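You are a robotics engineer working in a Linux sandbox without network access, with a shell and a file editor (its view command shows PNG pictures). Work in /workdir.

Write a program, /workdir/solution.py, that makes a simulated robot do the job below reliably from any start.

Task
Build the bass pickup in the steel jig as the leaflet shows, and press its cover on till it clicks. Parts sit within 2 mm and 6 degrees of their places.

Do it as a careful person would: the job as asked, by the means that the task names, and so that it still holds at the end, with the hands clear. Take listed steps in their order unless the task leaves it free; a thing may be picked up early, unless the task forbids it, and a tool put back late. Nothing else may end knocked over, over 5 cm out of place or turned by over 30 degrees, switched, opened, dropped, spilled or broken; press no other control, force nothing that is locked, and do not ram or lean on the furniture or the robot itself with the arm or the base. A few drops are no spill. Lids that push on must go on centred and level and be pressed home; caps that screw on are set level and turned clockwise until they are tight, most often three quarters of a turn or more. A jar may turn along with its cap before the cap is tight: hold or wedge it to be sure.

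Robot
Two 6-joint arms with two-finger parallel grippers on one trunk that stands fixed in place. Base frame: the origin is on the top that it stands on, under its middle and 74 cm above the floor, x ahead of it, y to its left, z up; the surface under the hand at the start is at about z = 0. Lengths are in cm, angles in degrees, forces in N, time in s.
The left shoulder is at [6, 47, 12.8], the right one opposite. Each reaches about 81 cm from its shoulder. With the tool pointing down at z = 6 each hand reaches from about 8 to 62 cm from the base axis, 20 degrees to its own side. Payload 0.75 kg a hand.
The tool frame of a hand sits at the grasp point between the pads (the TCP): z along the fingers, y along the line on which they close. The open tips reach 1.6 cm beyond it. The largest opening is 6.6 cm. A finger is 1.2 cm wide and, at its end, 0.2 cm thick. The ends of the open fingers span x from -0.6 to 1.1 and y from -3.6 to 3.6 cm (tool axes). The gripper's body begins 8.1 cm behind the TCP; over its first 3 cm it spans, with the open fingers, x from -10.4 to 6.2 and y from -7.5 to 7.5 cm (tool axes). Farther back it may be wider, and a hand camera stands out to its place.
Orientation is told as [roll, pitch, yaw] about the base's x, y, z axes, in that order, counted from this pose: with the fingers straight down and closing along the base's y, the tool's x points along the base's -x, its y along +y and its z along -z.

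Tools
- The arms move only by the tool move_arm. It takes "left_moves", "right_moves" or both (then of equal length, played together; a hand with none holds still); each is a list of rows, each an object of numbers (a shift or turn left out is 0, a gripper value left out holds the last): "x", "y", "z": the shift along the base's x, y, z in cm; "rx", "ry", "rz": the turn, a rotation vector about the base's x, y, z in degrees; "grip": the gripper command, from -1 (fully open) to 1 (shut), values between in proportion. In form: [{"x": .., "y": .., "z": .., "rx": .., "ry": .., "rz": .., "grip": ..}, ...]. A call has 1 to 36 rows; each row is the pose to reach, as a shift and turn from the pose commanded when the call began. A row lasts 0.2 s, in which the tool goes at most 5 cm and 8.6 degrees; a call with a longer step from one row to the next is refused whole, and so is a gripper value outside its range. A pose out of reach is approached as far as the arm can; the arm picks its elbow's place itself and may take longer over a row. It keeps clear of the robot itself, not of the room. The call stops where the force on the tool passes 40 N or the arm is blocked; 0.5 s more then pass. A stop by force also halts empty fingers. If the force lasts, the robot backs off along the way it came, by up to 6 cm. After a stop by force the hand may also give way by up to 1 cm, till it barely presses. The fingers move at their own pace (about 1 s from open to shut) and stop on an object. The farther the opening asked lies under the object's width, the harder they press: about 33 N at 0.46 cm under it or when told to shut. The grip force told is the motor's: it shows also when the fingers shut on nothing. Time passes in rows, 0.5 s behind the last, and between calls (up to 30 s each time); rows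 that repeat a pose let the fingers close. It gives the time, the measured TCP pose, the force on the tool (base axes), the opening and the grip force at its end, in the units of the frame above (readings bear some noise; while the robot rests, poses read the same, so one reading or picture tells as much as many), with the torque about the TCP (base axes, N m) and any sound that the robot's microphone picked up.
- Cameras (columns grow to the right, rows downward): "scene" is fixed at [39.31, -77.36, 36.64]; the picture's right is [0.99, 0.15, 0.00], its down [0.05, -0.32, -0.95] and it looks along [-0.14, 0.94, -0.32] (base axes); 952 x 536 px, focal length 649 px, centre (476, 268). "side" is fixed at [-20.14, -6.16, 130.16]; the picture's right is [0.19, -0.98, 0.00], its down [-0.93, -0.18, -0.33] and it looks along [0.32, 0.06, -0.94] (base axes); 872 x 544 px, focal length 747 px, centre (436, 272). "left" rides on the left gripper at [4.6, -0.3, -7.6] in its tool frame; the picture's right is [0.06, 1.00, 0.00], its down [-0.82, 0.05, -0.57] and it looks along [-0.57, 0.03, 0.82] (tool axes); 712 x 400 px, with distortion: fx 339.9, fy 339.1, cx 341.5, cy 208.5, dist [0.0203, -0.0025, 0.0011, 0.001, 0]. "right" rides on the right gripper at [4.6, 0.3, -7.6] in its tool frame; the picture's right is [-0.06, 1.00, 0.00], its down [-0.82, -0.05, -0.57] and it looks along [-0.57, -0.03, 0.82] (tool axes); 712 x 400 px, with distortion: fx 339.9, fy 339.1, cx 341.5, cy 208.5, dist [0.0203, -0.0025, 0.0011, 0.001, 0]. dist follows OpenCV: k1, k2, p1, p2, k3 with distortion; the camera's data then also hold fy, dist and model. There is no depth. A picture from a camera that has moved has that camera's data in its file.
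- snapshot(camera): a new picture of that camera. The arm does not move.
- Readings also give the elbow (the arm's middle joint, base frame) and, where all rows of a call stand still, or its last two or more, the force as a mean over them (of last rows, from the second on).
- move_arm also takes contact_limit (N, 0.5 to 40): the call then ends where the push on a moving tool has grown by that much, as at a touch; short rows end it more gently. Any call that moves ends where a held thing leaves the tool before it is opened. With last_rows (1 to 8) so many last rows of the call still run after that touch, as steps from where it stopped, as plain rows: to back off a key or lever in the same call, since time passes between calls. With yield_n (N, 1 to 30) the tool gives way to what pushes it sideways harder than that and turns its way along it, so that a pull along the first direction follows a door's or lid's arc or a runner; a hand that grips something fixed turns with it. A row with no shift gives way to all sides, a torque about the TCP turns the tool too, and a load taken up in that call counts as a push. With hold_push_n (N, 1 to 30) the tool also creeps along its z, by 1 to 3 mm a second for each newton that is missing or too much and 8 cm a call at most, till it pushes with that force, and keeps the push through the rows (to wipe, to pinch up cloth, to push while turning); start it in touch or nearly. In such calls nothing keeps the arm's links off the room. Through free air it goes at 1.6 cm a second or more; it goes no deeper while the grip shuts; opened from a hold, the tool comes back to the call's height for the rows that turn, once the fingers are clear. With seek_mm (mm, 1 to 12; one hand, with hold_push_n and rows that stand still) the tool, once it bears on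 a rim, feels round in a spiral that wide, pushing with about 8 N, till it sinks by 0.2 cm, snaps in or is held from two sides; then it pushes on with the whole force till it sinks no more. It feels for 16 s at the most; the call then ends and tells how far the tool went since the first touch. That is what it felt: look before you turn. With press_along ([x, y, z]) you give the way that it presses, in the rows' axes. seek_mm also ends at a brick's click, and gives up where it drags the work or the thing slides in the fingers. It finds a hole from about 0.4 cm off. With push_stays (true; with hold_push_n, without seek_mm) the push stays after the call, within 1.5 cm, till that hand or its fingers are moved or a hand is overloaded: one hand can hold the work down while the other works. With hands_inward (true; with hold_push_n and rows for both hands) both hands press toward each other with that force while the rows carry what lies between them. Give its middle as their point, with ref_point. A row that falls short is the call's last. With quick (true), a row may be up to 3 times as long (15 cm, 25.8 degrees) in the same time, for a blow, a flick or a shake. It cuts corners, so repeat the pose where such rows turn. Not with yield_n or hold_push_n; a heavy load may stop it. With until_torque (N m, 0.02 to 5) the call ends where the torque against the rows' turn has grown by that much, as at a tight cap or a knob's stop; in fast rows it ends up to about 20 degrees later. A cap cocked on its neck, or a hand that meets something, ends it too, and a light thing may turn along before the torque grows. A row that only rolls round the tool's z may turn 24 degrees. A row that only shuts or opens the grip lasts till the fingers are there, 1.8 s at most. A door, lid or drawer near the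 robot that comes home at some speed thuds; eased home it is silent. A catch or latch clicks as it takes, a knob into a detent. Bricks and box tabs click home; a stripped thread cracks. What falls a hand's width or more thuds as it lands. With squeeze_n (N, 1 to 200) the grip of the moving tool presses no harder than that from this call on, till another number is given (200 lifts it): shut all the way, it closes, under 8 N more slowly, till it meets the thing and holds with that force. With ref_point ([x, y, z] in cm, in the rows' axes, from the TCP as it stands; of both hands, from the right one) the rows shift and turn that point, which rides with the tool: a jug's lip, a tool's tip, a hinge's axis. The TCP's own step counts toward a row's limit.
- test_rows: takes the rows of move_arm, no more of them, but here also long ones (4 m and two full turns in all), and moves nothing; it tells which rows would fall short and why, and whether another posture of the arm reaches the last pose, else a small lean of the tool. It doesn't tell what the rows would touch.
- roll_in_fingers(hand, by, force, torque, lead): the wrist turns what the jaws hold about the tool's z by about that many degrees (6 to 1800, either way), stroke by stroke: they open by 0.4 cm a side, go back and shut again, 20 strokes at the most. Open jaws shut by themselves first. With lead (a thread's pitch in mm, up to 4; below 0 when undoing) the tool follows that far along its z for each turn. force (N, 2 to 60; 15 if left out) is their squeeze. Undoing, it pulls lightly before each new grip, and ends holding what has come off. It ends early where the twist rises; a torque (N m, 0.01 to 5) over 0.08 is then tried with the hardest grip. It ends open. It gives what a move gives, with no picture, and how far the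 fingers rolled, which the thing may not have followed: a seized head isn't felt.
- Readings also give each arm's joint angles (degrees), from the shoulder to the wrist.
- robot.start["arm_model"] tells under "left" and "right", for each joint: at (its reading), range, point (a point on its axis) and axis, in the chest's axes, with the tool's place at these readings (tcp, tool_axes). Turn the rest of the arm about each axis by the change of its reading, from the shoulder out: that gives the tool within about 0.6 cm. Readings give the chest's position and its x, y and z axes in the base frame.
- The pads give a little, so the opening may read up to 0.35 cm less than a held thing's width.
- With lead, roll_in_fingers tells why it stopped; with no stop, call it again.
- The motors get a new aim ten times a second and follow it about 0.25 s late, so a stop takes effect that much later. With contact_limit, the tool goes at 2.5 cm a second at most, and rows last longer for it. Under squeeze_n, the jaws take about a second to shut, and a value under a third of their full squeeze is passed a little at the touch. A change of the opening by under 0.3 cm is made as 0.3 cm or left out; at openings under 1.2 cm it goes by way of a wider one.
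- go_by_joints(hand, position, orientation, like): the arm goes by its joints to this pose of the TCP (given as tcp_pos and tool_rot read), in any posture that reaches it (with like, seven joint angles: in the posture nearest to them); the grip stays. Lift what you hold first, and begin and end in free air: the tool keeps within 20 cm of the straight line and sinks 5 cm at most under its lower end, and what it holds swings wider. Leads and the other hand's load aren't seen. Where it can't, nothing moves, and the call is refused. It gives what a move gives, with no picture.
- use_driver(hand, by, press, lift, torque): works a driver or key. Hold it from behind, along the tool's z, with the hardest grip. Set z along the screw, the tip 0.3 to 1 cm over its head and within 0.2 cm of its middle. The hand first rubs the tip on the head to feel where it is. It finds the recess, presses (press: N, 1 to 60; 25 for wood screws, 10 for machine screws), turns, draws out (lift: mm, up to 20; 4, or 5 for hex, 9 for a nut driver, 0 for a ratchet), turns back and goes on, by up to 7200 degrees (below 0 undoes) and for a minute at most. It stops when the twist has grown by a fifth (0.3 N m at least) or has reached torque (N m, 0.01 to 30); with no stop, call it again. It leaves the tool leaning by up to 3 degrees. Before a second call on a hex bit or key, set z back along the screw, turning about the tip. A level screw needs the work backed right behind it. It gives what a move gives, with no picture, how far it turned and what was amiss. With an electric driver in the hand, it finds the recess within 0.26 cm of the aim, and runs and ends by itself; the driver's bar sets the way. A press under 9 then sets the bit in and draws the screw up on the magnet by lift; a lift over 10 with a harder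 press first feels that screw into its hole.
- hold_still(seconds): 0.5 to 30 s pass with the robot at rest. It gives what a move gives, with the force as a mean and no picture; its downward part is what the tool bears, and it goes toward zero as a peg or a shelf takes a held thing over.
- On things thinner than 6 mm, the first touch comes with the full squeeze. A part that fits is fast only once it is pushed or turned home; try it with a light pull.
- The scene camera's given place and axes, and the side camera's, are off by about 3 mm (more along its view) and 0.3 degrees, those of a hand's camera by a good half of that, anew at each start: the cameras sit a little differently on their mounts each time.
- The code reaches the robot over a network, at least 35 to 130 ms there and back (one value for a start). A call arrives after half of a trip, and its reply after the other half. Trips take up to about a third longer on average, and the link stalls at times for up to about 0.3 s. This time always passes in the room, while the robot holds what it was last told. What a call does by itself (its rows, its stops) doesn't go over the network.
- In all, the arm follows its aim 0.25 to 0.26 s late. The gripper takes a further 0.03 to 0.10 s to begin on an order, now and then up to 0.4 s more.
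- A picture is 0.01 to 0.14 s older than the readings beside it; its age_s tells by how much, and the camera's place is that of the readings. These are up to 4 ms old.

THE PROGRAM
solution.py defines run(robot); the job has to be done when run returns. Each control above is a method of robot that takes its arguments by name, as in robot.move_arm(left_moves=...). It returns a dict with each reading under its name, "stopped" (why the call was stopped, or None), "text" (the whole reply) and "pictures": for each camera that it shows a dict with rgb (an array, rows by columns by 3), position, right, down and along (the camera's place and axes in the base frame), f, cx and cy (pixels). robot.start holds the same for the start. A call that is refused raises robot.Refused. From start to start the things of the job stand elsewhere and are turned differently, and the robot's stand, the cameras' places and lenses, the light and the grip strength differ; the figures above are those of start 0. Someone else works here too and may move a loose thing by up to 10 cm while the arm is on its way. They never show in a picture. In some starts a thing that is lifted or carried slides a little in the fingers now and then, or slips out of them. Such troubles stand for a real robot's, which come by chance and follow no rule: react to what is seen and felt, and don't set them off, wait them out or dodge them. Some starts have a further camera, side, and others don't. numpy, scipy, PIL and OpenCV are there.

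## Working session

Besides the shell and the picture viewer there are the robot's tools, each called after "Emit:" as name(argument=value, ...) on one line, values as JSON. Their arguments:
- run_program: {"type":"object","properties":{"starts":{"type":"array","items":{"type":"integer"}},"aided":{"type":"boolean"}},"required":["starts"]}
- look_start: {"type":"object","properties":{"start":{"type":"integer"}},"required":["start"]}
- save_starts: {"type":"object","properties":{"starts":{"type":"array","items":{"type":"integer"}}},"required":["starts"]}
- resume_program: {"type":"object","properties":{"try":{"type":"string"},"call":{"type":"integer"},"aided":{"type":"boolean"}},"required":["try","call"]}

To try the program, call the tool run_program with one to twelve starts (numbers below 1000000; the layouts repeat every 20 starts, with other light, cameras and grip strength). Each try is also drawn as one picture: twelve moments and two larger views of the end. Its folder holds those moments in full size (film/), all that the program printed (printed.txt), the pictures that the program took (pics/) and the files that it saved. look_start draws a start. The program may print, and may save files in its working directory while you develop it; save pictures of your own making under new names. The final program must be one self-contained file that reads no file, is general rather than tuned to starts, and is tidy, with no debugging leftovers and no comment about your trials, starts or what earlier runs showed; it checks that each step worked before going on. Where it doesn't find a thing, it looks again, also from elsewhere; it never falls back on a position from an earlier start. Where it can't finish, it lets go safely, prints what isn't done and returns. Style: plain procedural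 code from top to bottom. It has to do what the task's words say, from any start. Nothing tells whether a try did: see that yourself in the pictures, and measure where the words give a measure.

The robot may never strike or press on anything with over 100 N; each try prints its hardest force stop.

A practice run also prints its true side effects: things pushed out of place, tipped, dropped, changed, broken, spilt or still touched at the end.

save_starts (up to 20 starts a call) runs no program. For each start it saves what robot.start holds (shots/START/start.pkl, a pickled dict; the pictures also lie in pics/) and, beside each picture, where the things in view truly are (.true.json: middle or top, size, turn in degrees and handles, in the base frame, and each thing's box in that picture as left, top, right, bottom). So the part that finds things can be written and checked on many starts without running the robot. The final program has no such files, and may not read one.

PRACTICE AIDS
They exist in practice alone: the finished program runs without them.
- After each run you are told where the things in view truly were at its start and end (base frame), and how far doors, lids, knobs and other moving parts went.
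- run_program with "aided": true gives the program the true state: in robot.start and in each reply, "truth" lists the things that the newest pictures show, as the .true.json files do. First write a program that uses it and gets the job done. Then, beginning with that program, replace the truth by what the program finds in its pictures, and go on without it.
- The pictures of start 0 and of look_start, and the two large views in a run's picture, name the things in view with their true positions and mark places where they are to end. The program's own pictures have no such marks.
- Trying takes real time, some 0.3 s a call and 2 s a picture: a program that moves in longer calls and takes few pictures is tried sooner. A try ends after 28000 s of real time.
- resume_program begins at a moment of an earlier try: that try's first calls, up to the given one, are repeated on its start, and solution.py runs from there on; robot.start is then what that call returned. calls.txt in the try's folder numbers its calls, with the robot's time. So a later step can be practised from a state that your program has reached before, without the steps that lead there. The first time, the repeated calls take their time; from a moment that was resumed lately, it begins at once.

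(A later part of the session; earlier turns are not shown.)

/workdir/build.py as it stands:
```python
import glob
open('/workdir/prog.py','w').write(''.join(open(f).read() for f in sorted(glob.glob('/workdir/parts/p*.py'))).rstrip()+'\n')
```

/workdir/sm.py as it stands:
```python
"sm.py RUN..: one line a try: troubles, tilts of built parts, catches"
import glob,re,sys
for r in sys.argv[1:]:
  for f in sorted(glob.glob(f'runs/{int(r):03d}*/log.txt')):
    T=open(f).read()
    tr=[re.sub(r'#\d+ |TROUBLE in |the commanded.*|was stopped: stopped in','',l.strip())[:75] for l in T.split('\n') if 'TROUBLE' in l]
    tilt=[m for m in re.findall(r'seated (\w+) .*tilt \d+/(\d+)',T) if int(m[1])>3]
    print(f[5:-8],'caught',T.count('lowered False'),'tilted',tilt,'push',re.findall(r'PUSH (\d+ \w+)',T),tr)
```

Emit:
run_program(starts=[246,286,326,346,366,386,253,293,333,256,296,336], aided=true)

```text
start 246: the program ran to its end; ended at 849 s after 441 calls; force stops 0; side effects: none; picture: runs/074_start246/film.png
truly, at the start (base frame, cm): base plate middle [29.8, 26.3, 1.6], turned -157.0 degrees; ferrite bar middle [7.7, 16.7, 2.0], turned -89.0 degrees; wound coil middle [14.2, 26.4, 1.4], turned -111.0 degrees; ferrite bar middle [12.3, 16.7, 2.0], turned -89.0 degrees; wound coil middle [25.6, 15.7, 1.6], turned -153.0 degrees; pole piece middle [23.5, -14.2, 1.8], turned -178.0 degrees; pole piece middle [1.2, -30.5, 0.9], turned -130.0 degrees; pole piece middle [4.1, -34.4, 0.9], turned -47.0 degrees; pole piece middle [10.3, -34.0, 0.9], turned 85.0 degrees; pole piece middle [18.5, -14.3, 1.8], turned -152.0 degrees; pole piece middle [21.5, -29.7, 1.8], turned -86.0 degrees; pole piece middle [28.5, -17.0, 1.8], turned -84.0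 degrees; pole piece middle [18.5, -31.2, 0.5], turned -175.0 degrees; pickup cover middle [23.1, -21.6, 2.1], turned -89.0 degrees; leaflet middle [42.5, -2.0, 13.3], turned -90.0 degrees; steel pickup jig middle [15.0, -2.0, 1.0], turned -90.0 degrees
truly, at the end (base frame, cm): base plate middle [15.0, -2.0, 2.6], turned 90.0 degrees; ferrite bar middle [13.8, -2.0, 2.4], turned -90.0 degrees; wound coil middle [16.1, -2.0, 3.5], turned 90.0 degrees; ferrite bar middle [16.1, -1.9, 2.4], turned -90.0 degrees; wound coil middle [13.8, -2.0, 3.5], turned 90.0 degrees; pole piece middle [13.8, -4.7, 3.7], turned 149.0 degrees; pole piece middle [16.1, -1.1, 3.7], turned 122.0 degrees; pole piece middle [13.8, 0.7, 3.7], turned -165.0 degrees; pole piece middle [16.1, -2.9, 3.7], turned -86.0 degrees; pole piece middle [16.1, -4.7, 3.7], turned 116.0 degrees; pole piece middle [13.8, -1.1, 3.7], turned -147.0 degrees; pole piece middle [13.8, -2.9, 3.7], turned 122.0 degrees; pole piece middle [16.1, 0.7, 3.7], turned -163.0 degrees; pickup cover middle [15.0, -2.0, 3.2], turned -90.0 degrees; pole board middle [17.1, -21.7, 0.7], turned -89.0 degrees; coil board middle [17.5, 16.8, 0.8], turned -89.0 degrees
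The pickup is built and its cover has clicked home.
end t 848.9 real 1237 built 14 calls 441 pics 137

start 286: the program ran to its end; ended at 952 s after 519 calls; force stops 0; side effects: none; picture: runs/074_start286/film.png
truly, at the start (base frame, cm): base plate middle [29.8, 26.3, 1.6], turned -157.0 degrees; ferrite bar middle [7.7, 16.7, 2.0], turned -89.0 degrees; wound coil middle [14.2, 26.4, 1.4], turned -111.0 degrees; ferrite bar middle [12.3, 16.7, 2.0], turned -89.0 degrees; wound coil middle [25.6, 15.7, 1.6], turned -153.0 degrees; pole piece middle [23.5, -14.2, 1.8], turned -178.0 degrees; pole piece middle [1.2, -30.5, 0.9], turned -130.0 degrees; pole piece middle [4.1, -34.4, 0.9], turned -47.0 degrees; pole piece middle [10.3, -34.0, 0.9], turned 85.0 degrees; pole piece middle [18.5, -14.3, 1.8], turned -152.0 degrees; pole piece middle [21.5, -29.7, 1.8], turned -86.0 degrees; pole piece middle [28.5, -17.0, 1.8], turned -84.0 degrees; pole piece middle [18.5, -31.2, 0.5], turned -175.0 degrees; pickup cover middle [23.1, -21.6, 2.1], turned -89.0 degrees; leaflet middle [42.5, -2.0, 13.3], turned -90.0 degrees; steel pickup jig middle [15.0, -2.0, 1.0], turned -90.0 degrees
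truly, at the end (base frame, cm): base plate middle [15.0, -2.0, 2.6], turned 90.0 degrees; ferrite bar middle [13.8, -2.0, 2.4], turned -90.0 degrees; wound coil middle [13.8, -2.0, 3.5], turned 90.0 degrees; ferrite bar middle [16.1, -1.9, 2.4], turned -90.0 degrees; wound coil middle [16.1, -2.0, 3.5], turned 90.0 degrees; pole piece middle [13.8, -4.7, 3.7], turned 153.0 degrees; pole piece middle [16.1, -4.7, 3.7], turned -87.0 degrees; pole piece middle [16.1, -2.9, 3.7], turned 116.0 degrees; pole piece middle [13.8, -1.1, 3.7], turned -149.0 degrees; pole piece middle [13.8, -2.9, 3.7], turned 122.0 degrees; pole piece middle [16.0, 0.7, 3.7], turned 16.0 degrees; pickup cover middle [15.0, -2.0, 3.2], turned 90.0 degrees; pole board middle [17.1, -21.7, 0.7], turned -89.0 degrees; coil board middle [17.5, 16.8, 0.8], turned -89.0 degrees; steel pickup jig middle [15.0, -2.0, 1.0], turned -90.0 degrees
the coil is not where it was
the left arm cannot reach there
The pickup is built and its cover has clicked home.
end t 951.5 real 1431 built 14 calls 519 pics 167

start 326: the program ran to its end; ended at 867 s after 461 calls; force stops 0; side effects: none; picture: runs/074_start326/film.png
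truly, at the start (base frame, cm): base plate middle [29.8, 26.3, 1.6], turned -157.0 degrees; ferrite bar middle [7.7, 16.7, 2.0], turned -89.0 degrees; wound coil middle [14.2, 26.4, 1.4], turned -111.0 degrees; ferrite bar middle [12.3, 16.7, 2.0], turned -89.0 degrees; wound coil middle [25.6, 15.7, 1.6], turned -153.0 degrees; pole piece middle [23.5, -14.2, 1.8], turned -178.0 degrees; pole piece middle [1.2, -30.5, 0.9], turned -130.0 degrees; pole piece middle [4.1, -34.4, 0.9], turned -47.0 degrees; pole piece middle [10.3, -34.0, 0.9], turned 85.0 degrees; pole piece middle [18.5, -14.3, 1.8], turned -152.0 degrees; pole piece middle [21.5, -29.7, 1.8], turned -86.0 degrees; pole piece middle [28.5, -17.0, 1.8], turned -84.0 degrees; pole piece middle [18.5, -31.2, 0.5], turned -175.0 degrees; pickup cover middle [23.1, -21.6, 2.1], turned -89.0 degrees; leaflet middle [42.5, -2.0, 13.3], turned -90.0 degrees; steel pickup jig middle [15.0, -2.0, 1.0], turned -90.0 degrees
truly, at the end (base frame, cm): base plate middle [15.0, -2.0, 2.6], turned 90.0 degrees; ferrite bar middle [13.8, -2.1, 2.4], turned -90.0 degrees; wound coil middle [16.1, -2.1, 3.5], turned 90.0 degrees; ferrite bar middle [16.1, -2.0, 2.4], turned -90.0 degrees; wound coil middle [13.8, -2.1, 3.5], turned 90.0 degrees; pole piece middle [13.8, -4.7, 3.7], turned 151.0 degrees; pole piece middle [16.1, -1.2, 3.7], turned 118.0 degrees; pole piece middle [13.8, 0.6, 3.7], turned -56.0 degrees; pole piece middle [16.1, -3.0, 3.7], turned 116.0 degrees; pole piece middle [13.8, -1.2, 3.7], turned -149.0 degrees; pole piece middle [13.8, -2.9, 3.7], turned 121.0 degrees; pole piece middle [16.1, 0.7, 3.7], turned 14.0 degrees; pickup cover middle [15.0, -2.0, 3.2], turned -90.0 degrees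; pole board middle [17.1, -21.7, 0.7], turned -89.0 degrees; coil board middle [17.5, 16.8, 0.8], turned -89.0 degrees; steel pickup jig middle [15.0, -2.0, 1.0], turned -90.0 degrees
The pickup is built and its cover has clicked home.
end t 866.5 real 1267 built 14 calls 461 pics 142

start 346: the program ran to its end; ended at 949 s after 498 calls; force stops 0; side effects: none; picture: runs/074_start346/film.png
truly, at the start (base frame, cm): base plate middle [29.8, 26.3, 1.6], turned -157.0 degrees; ferrite bar middle [7.7, 16.7, 2.0], turned -89.0 degrees; wound coil middle [14.2, 26.4, 1.4], turned -111.0 degrees; ferrite bar middle [12.3, 16.7, 2.0], turned -89.0 degrees; wound coil middle [25.6, 15.7, 1.6], turned -153.0 degrees; pole piece middle [23.5, -14.2, 1.8], turned -178.0 degrees; pole piece middle [1.2, -30.5, 0.9], turned -130.0 degrees; pole piece middle [4.1, -34.4, 0.9], turned -47.0 degrees; pole piece middle [10.3, -34.0, 0.9], turned 85.0 degrees; pole piece middle [18.5, -14.3, 1.8], turned -152.0 degrees; pole piece middle [21.5, -29.7, 1.8], turned -86.0 degrees; pole piece middle [28.6, -17.0, 1.8], turned -84.0 degrees; pole piece middle [18.5, -31.2, 0.5], turned -175.0 degrees; pickup cover middle [23.2, -21.6, 2.1], turned -89.0 degrees; leaflet middle [42.5, -2.0, 13.3], turned -90.0 degrees; steel pickup jig middle [15.0, -2.0, 1.0], turned -90.0 degrees
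truly, at the end (base frame, cm): base plate middle [15.0, -2.0, 2.6], turned 90.0 degrees; ferrite bar middle [13.9, -1.9, 2.4], turned -90.0 degrees; wound coil middle [16.2, -2.0, 3.5], turned 90.0 degrees; ferrite bar middle [16.2, -1.9, 2.4], turned -90.0 degrees; wound coil middle [13.9, -1.9, 3.5], turned 90.0 degrees; pole piece middle [14.0, -4.7, 3.7], turned 169.0 degrees; pole piece middle [16.2, -1.0, 3.7], turned 121.0 degrees; pole piece middle [16.2, -2.8, 3.7], turned -86.0 degrees; pole piece middle [14.0, -2.8, 3.7], turned -150.0 degrees; pole piece middle [14.0, 0.7, 3.7], turned -135.0 degrees; pole piece middle [14.0, -1.0, 3.7], turned 122.0 degrees; pole piece middle [16.2, 0.8, 3.7], turned 30.0 degrees; pickup cover middle [15.0, -2.0, 3.2], turned -90.0 degrees; pole board middle [17.2, -21.7, 0.7], turned -89.0 degrees; coil board middle [17.5, 16.8, 0.8], turned -89.0 degrees; steel pickup jig middle [15.0, -2.0, 1.0], turned -90.0 degrees
the coil is not where it was
the left arm was stopped: it fell short
The pickup is built and its cover has clicked home.
end t 948.8 real 1331 built 14 calls 498 pics 151

start 366: the program ran to its end; ended at 851 s after 462 calls; force stops 0; side effects: none; picture: runs/074_start366/film.png
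truly, at the start (base frame, cm): base plate middle [29.8, 26.3, 1.6], turned -157.0 degrees; ferrite bar middle [7.7, 16.7, 2.0], turned -89.0 degrees; wound coil middle [14.2, 26.4, 1.4], turned -111.0 degrees; ferrite bar middle [12.3, 16.7, 2.0], turned -89.0 degrees; wound coil middle [25.6, 15.7, 1.6], turned -153.0 degrees; pole piece middle [23.5, -14.2, 1.8], turned -178.0 degrees; pole piece middle [1.2, -30.5, 0.9], turned -130.0 degrees; pole piece middle [4.1, -34.4, 0.9], turned -47.0 degrees; pole piece middle [10.3, -34.0, 0.9], turned 85.0 degrees; pole piece middle [18.5, -14.3, 1.8], turned -152.0 degrees; pole piece middle [21.5, -29.7, 1.8], turned -86.0 degrees; pole piece middle [28.5, -17.0, 1.8], turned -84.0 degrees; pole piece middle [18.5, -31.2, 0.5], turned -175.0 degrees; pickup cover middle [23.1, -21.6, 2.1], turned -89.0 degrees; leaflet middle [42.5, -2.0, 13.3], turned -90.0 degrees; steel pickup jig middle [15.0, -2.0, 1.0], turned -90.0 degrees
truly, at the end (base frame, cm): base plate middle [15.0, -2.0, 2.6], turned 90.0 degrees; ferrite bar middle [13.8, -1.9, 2.4], turned -90.0 degrees; wound coil middle [16.1, -2.0, 3.5], turned 90.0 degrees; ferrite bar middle [16.1, -2.0, 2.4], turned -90.0 degrees; wound coil middle [13.8, -2.0, 3.5], turned 90.0 degrees; pole piece middle [13.8, -4.7, 3.7], turned 148.0 degrees; pole piece middle [16.1, -2.9, 3.7], turned 121.0 degrees; pole piece middle [13.8, 0.7, 3.7], turned -163.0 degrees; pole piece middle [16.1, -1.1, 3.7], turned 133.0 degrees; pole piece middle [13.8, -1.1, 3.7], turned -148.0 degrees; pole piece middle [13.8, -2.9, 3.7], turned 123.0 degrees; pole piece middle [16.1, 0.7, 3.7], turned 15.0 degrees; pickup cover middle [15.0, -2.0, 3.2], turned -90.0 degrees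; pole board middle [17.1, -21.7, 0.7], turned -89.0 degrees; coil board middle [17.5, 16.8, 0.8], turned -89.0 degrees; steel pickup jig middle [15.0, -2.0, 1.0], turned -90.0 degrees
The pickup is built and its cover has clicked home.
end t 851.2 real 1214 built 14 calls 462 pics 145

start 386: the program ran to its end; ended at 1113 s after 577 calls; force stops 0; side effects: none; picture: runs/074_start386/film.png
truly, at the start (base frame, cm): base plate middle [29.8, 26.3, 1.6], turned -157.0 degrees; ferrite bar middle [7.7, 16.7, 2.0], turned -89.0 degrees; wound coil middle [14.2, 26.4, 1.4], turned -111.0 degrees; ferrite bar middle [12.3, 16.7, 2.0], turned -89.0 degrees; wound coil middle [25.6, 15.7, 1.6], turned -153.0 degrees; pole piece middle [23.5, -14.2, 1.8], turned -178.0 degrees; pole piece middle [1.2, -30.5, 0.9], turned -130.0 degrees; pole piece middle [4.1, -34.4, 0.9], turned -47.0 degrees; pole piece middle [10.3, -34.0, 0.9], turned 85.0 degrees; pole piece middle [18.5, -14.3, 1.8], turned -152.0 degrees; pole piece middle [21.5, -29.7, 1.8], turned -86.0 degrees; pole piece middle [28.5, -17.0, 1.8], turned -84.0 degrees; pole piece middle [18.5, -31.2, 0.5], turned -175.0 degrees; pickup cover middle [23.1, -21.6, 2.1], turned -89.0 degrees; leaflet middle [42.5, -2.0, 13.3], turned -90.0 degrees; steel pickup jig middle [15.0, -2.0, 1.0], turned -90.0 degrees
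truly, at the end (base frame, cm): base plate middle [14.9, -2.2, 2.6], turned 90.0 degrees; ferrite bar middle [13.8, -2.2, 2.4], turned -90.0 degrees; wound coil middle [13.8, -2.2, 3.5], turned 90.0 degrees; ferrite bar middle [16.1, -2.2, 2.4], turned -90.0 degrees; wound coil middle [16.1, -2.2, 3.5], turned 90.0 degrees; pole piece middle [13.8, -4.9, 3.7], turned 150.0 degrees; pole piece middle [16.0, -1.3, 3.7], turned -87.0 degrees; pole piece middle [16.1, -4.9, 3.7], turned 118.0 degrees; pole piece middle [13.8, -1.3, 3.7], turned -149.0 degrees; pole piece middle [13.8, -3.1, 3.7], turned 123.0 degrees; pole piece middle [16.1, 0.5, 3.7], turned 14.0 degrees; pickup cover middle [14.9, -2.2, 3.2], turned -90.0 degrees; pole board middle [17.1, -21.7, 0.7], turned -89.0 degrees; coil board middle [17.4, 16.7, 0.8], turned -89.0 degrees; steel pickup jig middle [15.0, -2.2, 1.0], turned -90.0 degrees
the bar is held so that the fingers have no room
the left arm was stopped: stopped in row 7 (left hand): the held thing left the tool; the commanded pose is now the measured one
the left arm cannot reach there
The pickup is built and its cover has clicked home.
end t 1112.8 real 1509 built 14 calls 577 pics 173

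start 253: the program ran to its end; ended at 777 s after 409 calls; force stops 0; side effects: none; picture: runs/074_start253/film.png
truly, at the start (base frame, cm): base plate middle [26.6, 28.1, 1.8], turned -88.0 degrees; ferrite bar middle [8.0, 27.3, 2.0], turned -88.0 degrees; wound coil middle [28.9, 36.9, 1.5], turned -157.0 degrees; ferrite bar middle [12.6, 27.5, 2.0], turned -88.0 degrees; wound coil middle [20.8, 27.8, 1.6], turned -88.0 degrees; pole piece middle [15.8, -21.9, 0.9], turned 131.0 degrees; pole piece middle [0.8, -20.3, 0.9], turned 49.0 degrees; pole piece middle [2.3, -16.7, 0.9], turned -101.0 degrees; pole piece middle [10.3, -25.1, 0.9], turned 7.0 degrees; pole piece middle [16.7, -14.4, 1.8], turned -115.0 degrees; pole piece middle [17.1, -17.8, 1.8], turned -83.0 degrees; pole piece middle [24.3, -20.0, 1.8], turned 41.0 degrees; pole piece middle [15.0, -4.2, 1.8], turned 118.0 degrees; pickup cover middle [24.7, -12.3, 2.1], turned -176.0 degrees; leaflet middle [42.8, 11.1, 13.3], turned -91.0 degrees; pole board middle [17.0, -12.5, 0.7], turned -90.0 degrees
truly, at the end (base frame, cm): base plate middle [15.0, 8.0, 2.6], turned -90.0 degrees; ferrite bar middle [16.1, 8.0, 2.4], turned -90.0 degrees; wound coil middle [16.1, 8.0, 3.5], turned -90.0 degrees; ferrite bar middle [13.8, 8.0, 2.4], turned 90.0 degrees; wound coil middle [13.8, 8.0, 3.5], turned 90.0 degrees; pole piece middle [16.1, 7.1, 3.7], turned -8.0 degrees; pole piece middle [16.1, 8.9, 3.7], turned -14.0 degrees; pole piece middle [16.1, 10.7, 3.7], turned -174.0 degrees; pole piece middle [16.1, 5.3, 3.7], turned -43.0 degrees; pole piece middle [13.8, 8.9, 3.7], turned -161.0 degrees; pole piece middle [13.8, 7.1, 3.7], turned -135.0 degrees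; pole piece middle [13.8, 5.3, 3.7], turned -4.0 degrees; pole piece middle [13.8, 10.7, 3.7], turned -164.0 degrees; pickup cover middle [15.0, 8.0, 3.2], turned 90.0 degrees; coil board middle [17.8, 27.7, 0.8], turned -88.0 degrees; pole board middle [17.0, -12.5, 0.7], turned -90.0 degrees
The pickup is built and its cover has clicked home.
end t 776.9 real 1102 built 14 calls 409 pics 133

start 293: the program ran to its end; ended at 813 s after 427 calls; force stops 0; side effects: none; picture: runs/074_start293/film.png
truly, at the start (base frame, cm): base plate middle [26.6, 28.1, 1.8], turned -88.0 degrees; ferrite bar middle [8.0, 27.3, 2.0], turned -88.0 degrees; wound coil middle [28.9, 36.9, 1.5], turned -157.0 degrees; ferrite bar middle [12.6, 27.5, 2.0], turned -88.0 degrees; wound coil middle [20.8, 27.8, 1.6], turned -88.0 degrees; pole piece middle [15.8, -21.9, 0.9], turned 131.0 degrees; pole piece middle [0.8, -20.3, 0.9], turned 49.0 degrees; pole piece middle [2.3, -16.7, 0.9], turned -101.0 degrees; pole piece middle [10.3, -25.1, 0.9], turned 7.0 degrees; pole piece middle [16.7, -14.4, 1.8], turned -115.0 degrees; pole piece middle [17.1, -17.8, 1.8], turned -83.0 degrees; pole piece middle [24.3, -20.0, 1.8], turned 41.0 degrees; pole piece middle [15.0, -4.2, 1.8], turned 118.0 degrees; pickup cover middle [24.7, -12.3, 2.1], turned -176.0 degrees; leaflet middle [42.8, 11.1, 13.3], turned -91.0 degrees; pole board middle [17.0, -12.5, 0.7], turned -90.0 degrees
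truly, at the end (base frame, cm): base plate middle [15.0, 8.0, 2.6], turned 90.0 degrees; ferrite bar middle [16.1, 8.1, 2.4], turned -90.0 degrees; wound coil middle [16.1, 8.0, 3.5], turned -90.0 degrees; ferrite bar middle [13.8, 8.0, 2.4], turned 90.0 degrees; wound coil middle [13.8, 8.0, 3.5], turned 90.0 degrees; pole piece middle [16.1, 5.3, 3.7], turned -15.0 degrees; pole piece middle [16.1, 8.9, 3.7], turned -18.0 degrees; pole piece middle [16.1, 10.7, 3.7], turned -176.0 degrees; pole piece middle [16.1, 7.1, 3.7], turned -43.0 degrees; pole piece middle [13.8, 10.7, 3.7], turned -90.0 degrees; pole piece middle [13.8, 7.1, 3.7], turned -132.0 degrees; pole piece middle [13.8, 5.3, 3.7], turned -5.0 degrees; pole piece middle [13.8, 8.9, 3.7], turned -165.0 degrees; pickup cover middle [15.0, 8.0, 3.2], turned 90.0 degrees; coil board middle [17.8, 27.7, 0.8], turned -88.0 degrees; pole board middle [17.0, -12.5, 0.7], turned -90.0 degrees
The pickup is built and its cover has clicked home.
end t 812.5 real 1165 built 14 calls 427 pics 136

start 333: the program ran to its end; ended at 801 s after 424 calls; force stops 0; side effects: none; picture: runs/074_start333/film.png
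truly, at the start (base frame, cm): base plate middle [26.6, 28.1, 1.8], turned -88.0 degrees; ferrite bar middle [8.0, 27.3, 2.0], turned -88.0 degrees; wound coil middle [28.9, 36.9, 1.5], turned -157.0 degrees; ferrite bar middle [12.6, 27.5, 2.0], turned -88.0 degrees; wound coil middle [20.8, 27.8, 1.6], turned -88.0 degrees; pole piece middle [15.8, -21.9, 0.9], turned 131.0 degrees; pole piece middle [0.8, -20.3, 0.9], turned 49.0 degrees; pole piece middle [2.3, -16.7, 0.9], turned -101.0 degrees; pole piece middle [10.3, -25.1, 0.9], turned 7.0 degrees; pole piece middle [16.7, -14.4, 1.8], turned -115.0 degrees; pole piece middle [17.1, -17.8, 1.8], turned -83.0 degrees; pole piece middle [24.3, -20.0, 1.8], turned 42.0 degrees; pole piece middle [15.0, -4.2, 1.8], turned 118.0 degrees; pickup cover middle [24.7, -12.3, 2.1], turned -176.0 degrees; leaflet middle [42.8, 11.1, 13.3], turned -91.0 degrees; pole board middle [17.0, -12.5, 0.7], turned -90.0 degrees
truly, at the end (base frame, cm): base plate middle [15.0, 8.0, 2.6], turned -90.0 degrees; ferrite bar middle [13.8, 8.0, 2.4], turned -90.0 degrees; wound coil middle [16.1, 8.0, 3.5], turned -90.0 degrees; ferrite bar middle [16.1, 8.0, 2.4], turned 90.0 degrees; wound coil middle [13.8, 8.0, 3.5], turned 90.0 degrees; pole piece middle [16.1, 5.3, 3.7], turned -6.0 degrees; pole piece middle [16.1, 10.7, 3.7], turned -13.0 degrees; pole piece middle [16.1, 8.9, 3.7], turned -164.0 degrees; pole piece middle [16.1, 7.1, 3.7], turned -42.0 degrees; pole piece middle [13.8, 10.7, 3.7], turned -92.0 degrees; pole piece middle [13.8, 8.9, 3.7], turned -59.0 degrees; pole piece middle [13.8, 5.3, 3.7], turned -8.0 degrees; pole piece middle [13.8, 7.1, 3.7], turned -164.0 degrees; pickup cover middle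 [15.0, 8.0, 3.2], turned 90.0 degrees; coil board middle [17.8, 27.7, 0.8], turned -88.0 degrees; pole board middle [17.0, -12.5, 0.7], turned -90.0 degrees
the coil is not where it was
The pickup is built and its cover has clicked home.
end t 801.4 real 1147 built 14 calls 424 pics 138

start 256: the program ran to its end; ended at 925 s after 535 calls; force stops 0; side effects: none; picture: runs/074_start256/film.png
truly, at the start (base frame, cm): base plate middle [25.8, 23.5, 1.8], turned -90.0 degrees; ferrite bar middle [7.2, 23.5, 2.0], turned -90.0 degrees; wound coil middle [30.1, 30.8, 1.5], turned -179.0 degrees; ferrite bar middle [11.8, 23.5, 2.0], turned -90.0 degrees; wound coil middle [18.6, 15.4, 1.6], turned -14.0 degrees; pole piece middle [14.2, -16.6, 1.8], turned -174.0 degrees; pole piece middle [10.0, -32.4, 0.9], turned -32.0 degrees; pole piece middle [2.1, -25.6, 0.9], turned 45.0 degrees; pole piece middle [5.8, -28.7, 0.9], turned 153.0 degrees; pole piece middle [17.9, -13.2, 1.8], turned -151.0 degrees; pole piece middle [17.1, -9.1, 1.8], turned -98.0 degrees; pole piece middle [25.2, -22.4, 1.8], turned -103.0 degrees; pole piece middle [28.2, -22.3, 1.8], turned -157.0 degrees; pickup cover middle [23.6, -15.2, 2.1], turned -87.0 degrees; leaflet middle [42.7, 3.3, 13.3], turned -90.0 degrees; steel pickup jig middle [15.0, 3.0, 1.0], turned -90.0 degrees
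truly, at the end (base frame, cm): base plate middle [15.0, 3.0, 2.6], turned -90.0 degrees; ferrite bar middle [13.8, 3.1, 2.4], turned -90.0 degrees; wound coil middle [13.8, 3.0, 3.5], turned 90.0 degrees; ferrite bar middle [16.1, 3.0, 2.4], turned -90.0 degrees; wound coil middle [16.1, 3.0, 3.4], turned 90.0 degrees; pole piece middle [13.9, 3.9, 3.7], turned -162.0 degrees; pole piece middle [16.2, 2.1, 3.7], turned -151.0 degrees; pole piece middle [16.1, 5.7, 3.7], turned -39.0 degrees; pole piece middle [16.1, 3.9, 3.7], turned 104.0 degrees; pole piece middle [13.9, 2.1, 3.7], turned -152.0 degrees; pole piece middle [13.9, 0.3, 3.7], turned -62.0 degrees; pole piece middle [13.8, 5.7, 3.7], turned -57.0 degrees; pole piece middle [16.1, 0.3, 3.7], turned 32.0 degrees; pickup cover middle [15.0, 3.0, 3.2], turned -90.0 degrees; coil board middle [17.0, 23.5, 0.8], turned -90.0 degrees; pole board middle [17.6, -15.5, 0.7], turned -87.0 degrees
the left arm was stopped: stopped in row 6 (left hand): the held thing left the tool; the commanded pose is now the measured one
The pickup is built and its cover has clicked home.
end t 925.4 real 1434 built 14 calls 535 pics 180

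start 296: the program ran to its end; ended at 810 s after 454 calls; force stops 0; side effects: none; picture: runs/074_start296/film.png
truly, at the start (base frame, cm): base plate middle [25.8, 23.5, 1.8], turned -90.0 degrees; ferrite bar middle [7.2, 23.5, 2.0], turned -90.0 degrees; wound coil middle [30.1, 30.8, 1.5], turned -180.0 degrees; ferrite bar middle [11.8, 23.5, 2.0], turned -90.0 degrees; wound coil middle [18.6, 15.4, 1.6], turned -14.0 degrees; pole piece middle [14.2, -16.6, 1.8], turned -174.0 degrees; pole piece middle [10.0, -32.4, 0.9], turned -32.0 degrees; pole piece middle [2.0, -25.6, 0.9], turned 45.0 degrees; pole piece middle [5.8, -28.7, 0.9], turned 153.0 degrees; pole piece middle [17.9, -13.2, 1.8], turned -151.0 degrees; pole piece middle [17.1, -9.1, 1.8], turned -98.0 degrees; pole piece middle [25.2, -22.4, 1.8], turned -103.0 degrees; pole piece middle [28.2, -22.3, 1.8], turned -157.0 degrees; pickup cover middle [23.6, -15.2, 2.1], turned -87.0 degrees; leaflet middle [42.7, 3.3, 13.3], turned -90.0 degrees; steel pickup jig middle [15.0, 3.0, 1.0], turned -90.0 degrees
truly, at the end (base frame, cm): base plate middle [15.0, 3.0, 2.6], turned -90.0 degrees; ferrite bar middle [13.8, 3.0, 2.4], turned -90.0 degrees; wound coil middle [13.8, 2.9, 3.5], turned 90.0 degrees; ferrite bar middle [16.1, 2.9, 2.4], turned -90.0 degrees; wound coil middle [16.1, 2.9, 3.5], turned 90.0 degrees; pole piece middle [13.8, 2.0, 3.7], turned 133.0 degrees; pole piece middle [16.1, 5.6, 3.7], turned -119.0 degrees; pole piece middle [16.1, 2.1, 3.7], turned -31.0 degrees; pole piece middle [16.1, 3.8, 3.7], turned 105.0 degrees; pole piece middle [13.8, 5.6, 3.7], turned 167.0 degrees; pole piece middle [16.1, 0.3, 3.7], turned -152.0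 degrees; pole piece middle [13.8, 0.2, 3.7], turned -71.0 degrees; pole piece middle [13.8, 3.8, 3.7], turned 40.0 degrees; pickup cover middle [15.0, 3.0, 3.2], turned -90.0 degrees; coil board middle [17.0, 23.5, 0.8], turned -90.0 degrees; pole board middle [17.6, -15.5, 0.7], turned -87.0 degrees
the left arm cannot reach there
the left arm was stopped: it fell short
The pickup is built and its cover has clicked home.
end t 810.3 real 1171 built 14 calls 454 pics 145

start 336: the program ran to its end; ended at 827 s after 471 calls; force stops 0; side effects: none; picture: runs/074_start336/film.png
truly, at the start (base frame, cm): base plate middle [25.8, 23.5, 1.8], turned -90.0 degrees; ferrite bar middle [7.2, 23.5, 2.0], turned -90.0 degrees; wound coil middle [30.1, 30.8, 1.5], turned -180.0 degrees; ferrite bar middle [11.8, 23.5, 2.0], turned -90.0 degrees; wound coil middle [18.6, 15.4, 1.6], turned -14.0 degrees; pole piece middle [14.2, -16.6, 1.8], turned -174.0 degrees; pole piece middle [10.0, -32.4, 0.9], turned -32.0 degrees; pole piece middle [2.0, -25.6, 0.9], turned 45.0 degrees; pole piece middle [5.8, -28.7, 0.9], turned 153.0 degrees; pole piece middle [17.9, -13.2, 1.8], turned -151.0 degrees; pole piece middle [17.1, -9.1, 1.8], turned -98.0 degrees; pole piece middle [25.2, -22.4, 1.8], turned -103.0 degrees; pole piece middle [28.2, -22.3, 1.8], turned -157.0 degrees; pickup cover middle [23.6, -15.2, 2.1], turned -87.0 degrees; leaflet middle [42.7, 3.3, 13.3], turned -90.0 degrees; steel pickup jig middle [15.0, 3.0, 1.0], turned -90.0 degrees
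truly, at the end (base frame, cm): base plate middle [15.0, 3.0, 2.6], turned -90.0 degrees; ferrite bar middle [13.8, 3.0, 2.4], turned -90.0 degrees; wound coil middle [13.8, 3.0, 3.5], turned 90.0 degrees; ferrite bar middle [16.1, 2.9, 2.4], turned -90.0 degrees; wound coil middle [16.1, 3.0, 3.5], turned 90.0 degrees; pole piece middle [13.8, 3.9, 3.7], turned 133.0 degrees; pole piece middle [16.1, 5.7, 3.7], turned -121.0 degrees; pole piece middle [16.1, 2.1, 3.7], turned -50.0 degrees; pole piece middle [16.1, 3.9, 3.7], turned 106.0 degrees; pole piece middle [13.8, 5.7, 3.7], turned 167.0 degrees; pole piece middle [16.1, 0.3, 3.7], turned -159.0 degrees; pole piece middle [13.8, 0.3, 3.7], turned -67.0 degrees; pole piece middle [13.8, 2.1, 3.7], turned 47.0 degrees; pickup cover middle [15.0, 3.0, 3.2], turned -90.0 degrees; coil board middle [17.0, 23.5, 0.8], turned -90.0 degrees; pole board middle [17.6, -15.6, 0.7], turned -87.0 degrees
The pickup is built and its cover has clicked home.
end t 826.5 real 1233 built 14 calls 471 pics 156
```

```bash
cd /workdir; python3 sm.py 74
```

```text
074_start246 caught 0 tilted [] push ['22 snap'] []
074_start253 caught 0 tilted [] push ['22 snap'] []
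074_start256 caught 6 tilted [] push ['22 snap'] ['366 v68 send the left arm  row 6 (left hand): the held thing left the tool;']
074_start286 caught 2 tilted [] push ['22 snap'] ['299 v60 approach the coil is not where it was', '334 v64 insert the left arm cannot reach there']
074_start293 caught 1 tilted [] push ['22 snap'] []
074_start296 caught 0 tilted [] push ['22 snap'] ['331 v59 insert the left arm cannot reach there', '389 v67 send the left arm was stopped: it fell short']
074_start326 caught 0 tilted [] push ['22 snap'] []
074_start333 caught 0 tilted [] push ['22 snap'] ['255 v49 approach the coil is not where it was']
074_start336 caught 4 tilted [] push ['22 snap'] []
074_start346 caught 1 tilted [] push ['22 snap'] ['345 v64 approach the coil is not where it was', '378 v69 send the left arm was stopped: it fell short']
074_start366 caught 0 tilted [] push ['22 snap'] []
074_start386 caught 1 tilted [] push ['22 snap'] ['210 v38 release_height the bar is held so that the fingers have no room', '372 v66 send the left arm  row 7 (left hand): the held thing left the tool;', '433 v75 insert the left arm cannot reach there']
```

```bash
cd /workdir; ls; wc -l parts/*.py; python3 build.py; awk 'length>120' prog.py | head
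```

```text
__pycache__
ba.py
build.py
cr.py
dbg.py
dev.py
dev_wrapper.py
e1.py
e2.py
e3.py
e4.py
e5.py
e6.py
ed.py
ev.py
exp1.py
final_v1.py
final_v2.py
harness.py
kin.py
kin0.py
lastpics.py
lf.sh
lg.py
models.py
mont.py
mot.py
parts
parts_c11
parts_c12
parts_c12b
parts_c13
parts_c14
parts_c15
parts_c5
parts_c8
parts_c9
parts_old
pics
plot.py
prog.py
prog_v1.py
prog_v2.py
runs
shots
sm.py
solution.py
st.py
start0
sv.py
t1.py
t10.py
t100.py
t11.py
t12.py
t13.py
t14.py
t15.py
t16.py
t17.py
t18.py
t19.py
t2.py
t20.py
t21.py
t22.py
t23.py
t24.py
t25.py
t26.py
t27.py
t28.py
t29.py
t3.py
t30.py
t31.py
t32.py
t33.py
t34.py
t35.py
t36.py
t37.py
t38.py
t39.py
t4.py
t40.py
t41.py
t42.py
t43.py
t44.py
t45.py
t46.py
t47.py
t48.py
t49.py
t5.py
t50.py
t51.py
t52.py
t53.py
t54.py
t55.py
t56.py
t57.py
t58.py
t59.py
t6.py
t60.py
t61.py
t62.py
t63.py
t64.py
t65.py
t66.py
t67.py
t68.py
t69.py
t7.py
t70.py
t71.py
t72.py
t73.py
t74.py
t75.py
t76.py
t77.py
t78.py
t79.py
t8.py
t80.py
t81.py
t82.py
t83.py
t84.py
t85.py
t86.py
t87.py
t88.py
t89.py
t9.py
t90.py
t91.py
t92.py
t93.py
t94.py
t95.py
t96.py
t97.py
t98.py
t99.py
tint_wrapper.py
tmp
vis.py
x_dip.py
  185 parts/p1_geometry.py
  199 parts/p2_motion.py
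  317 parts/p3_vision.py
  311 parts/p4_finder.py
  264 parts/p5_planning.py
   97 parts/p6_survey.py
  665 parts/p7_build.py
 2038 total
```

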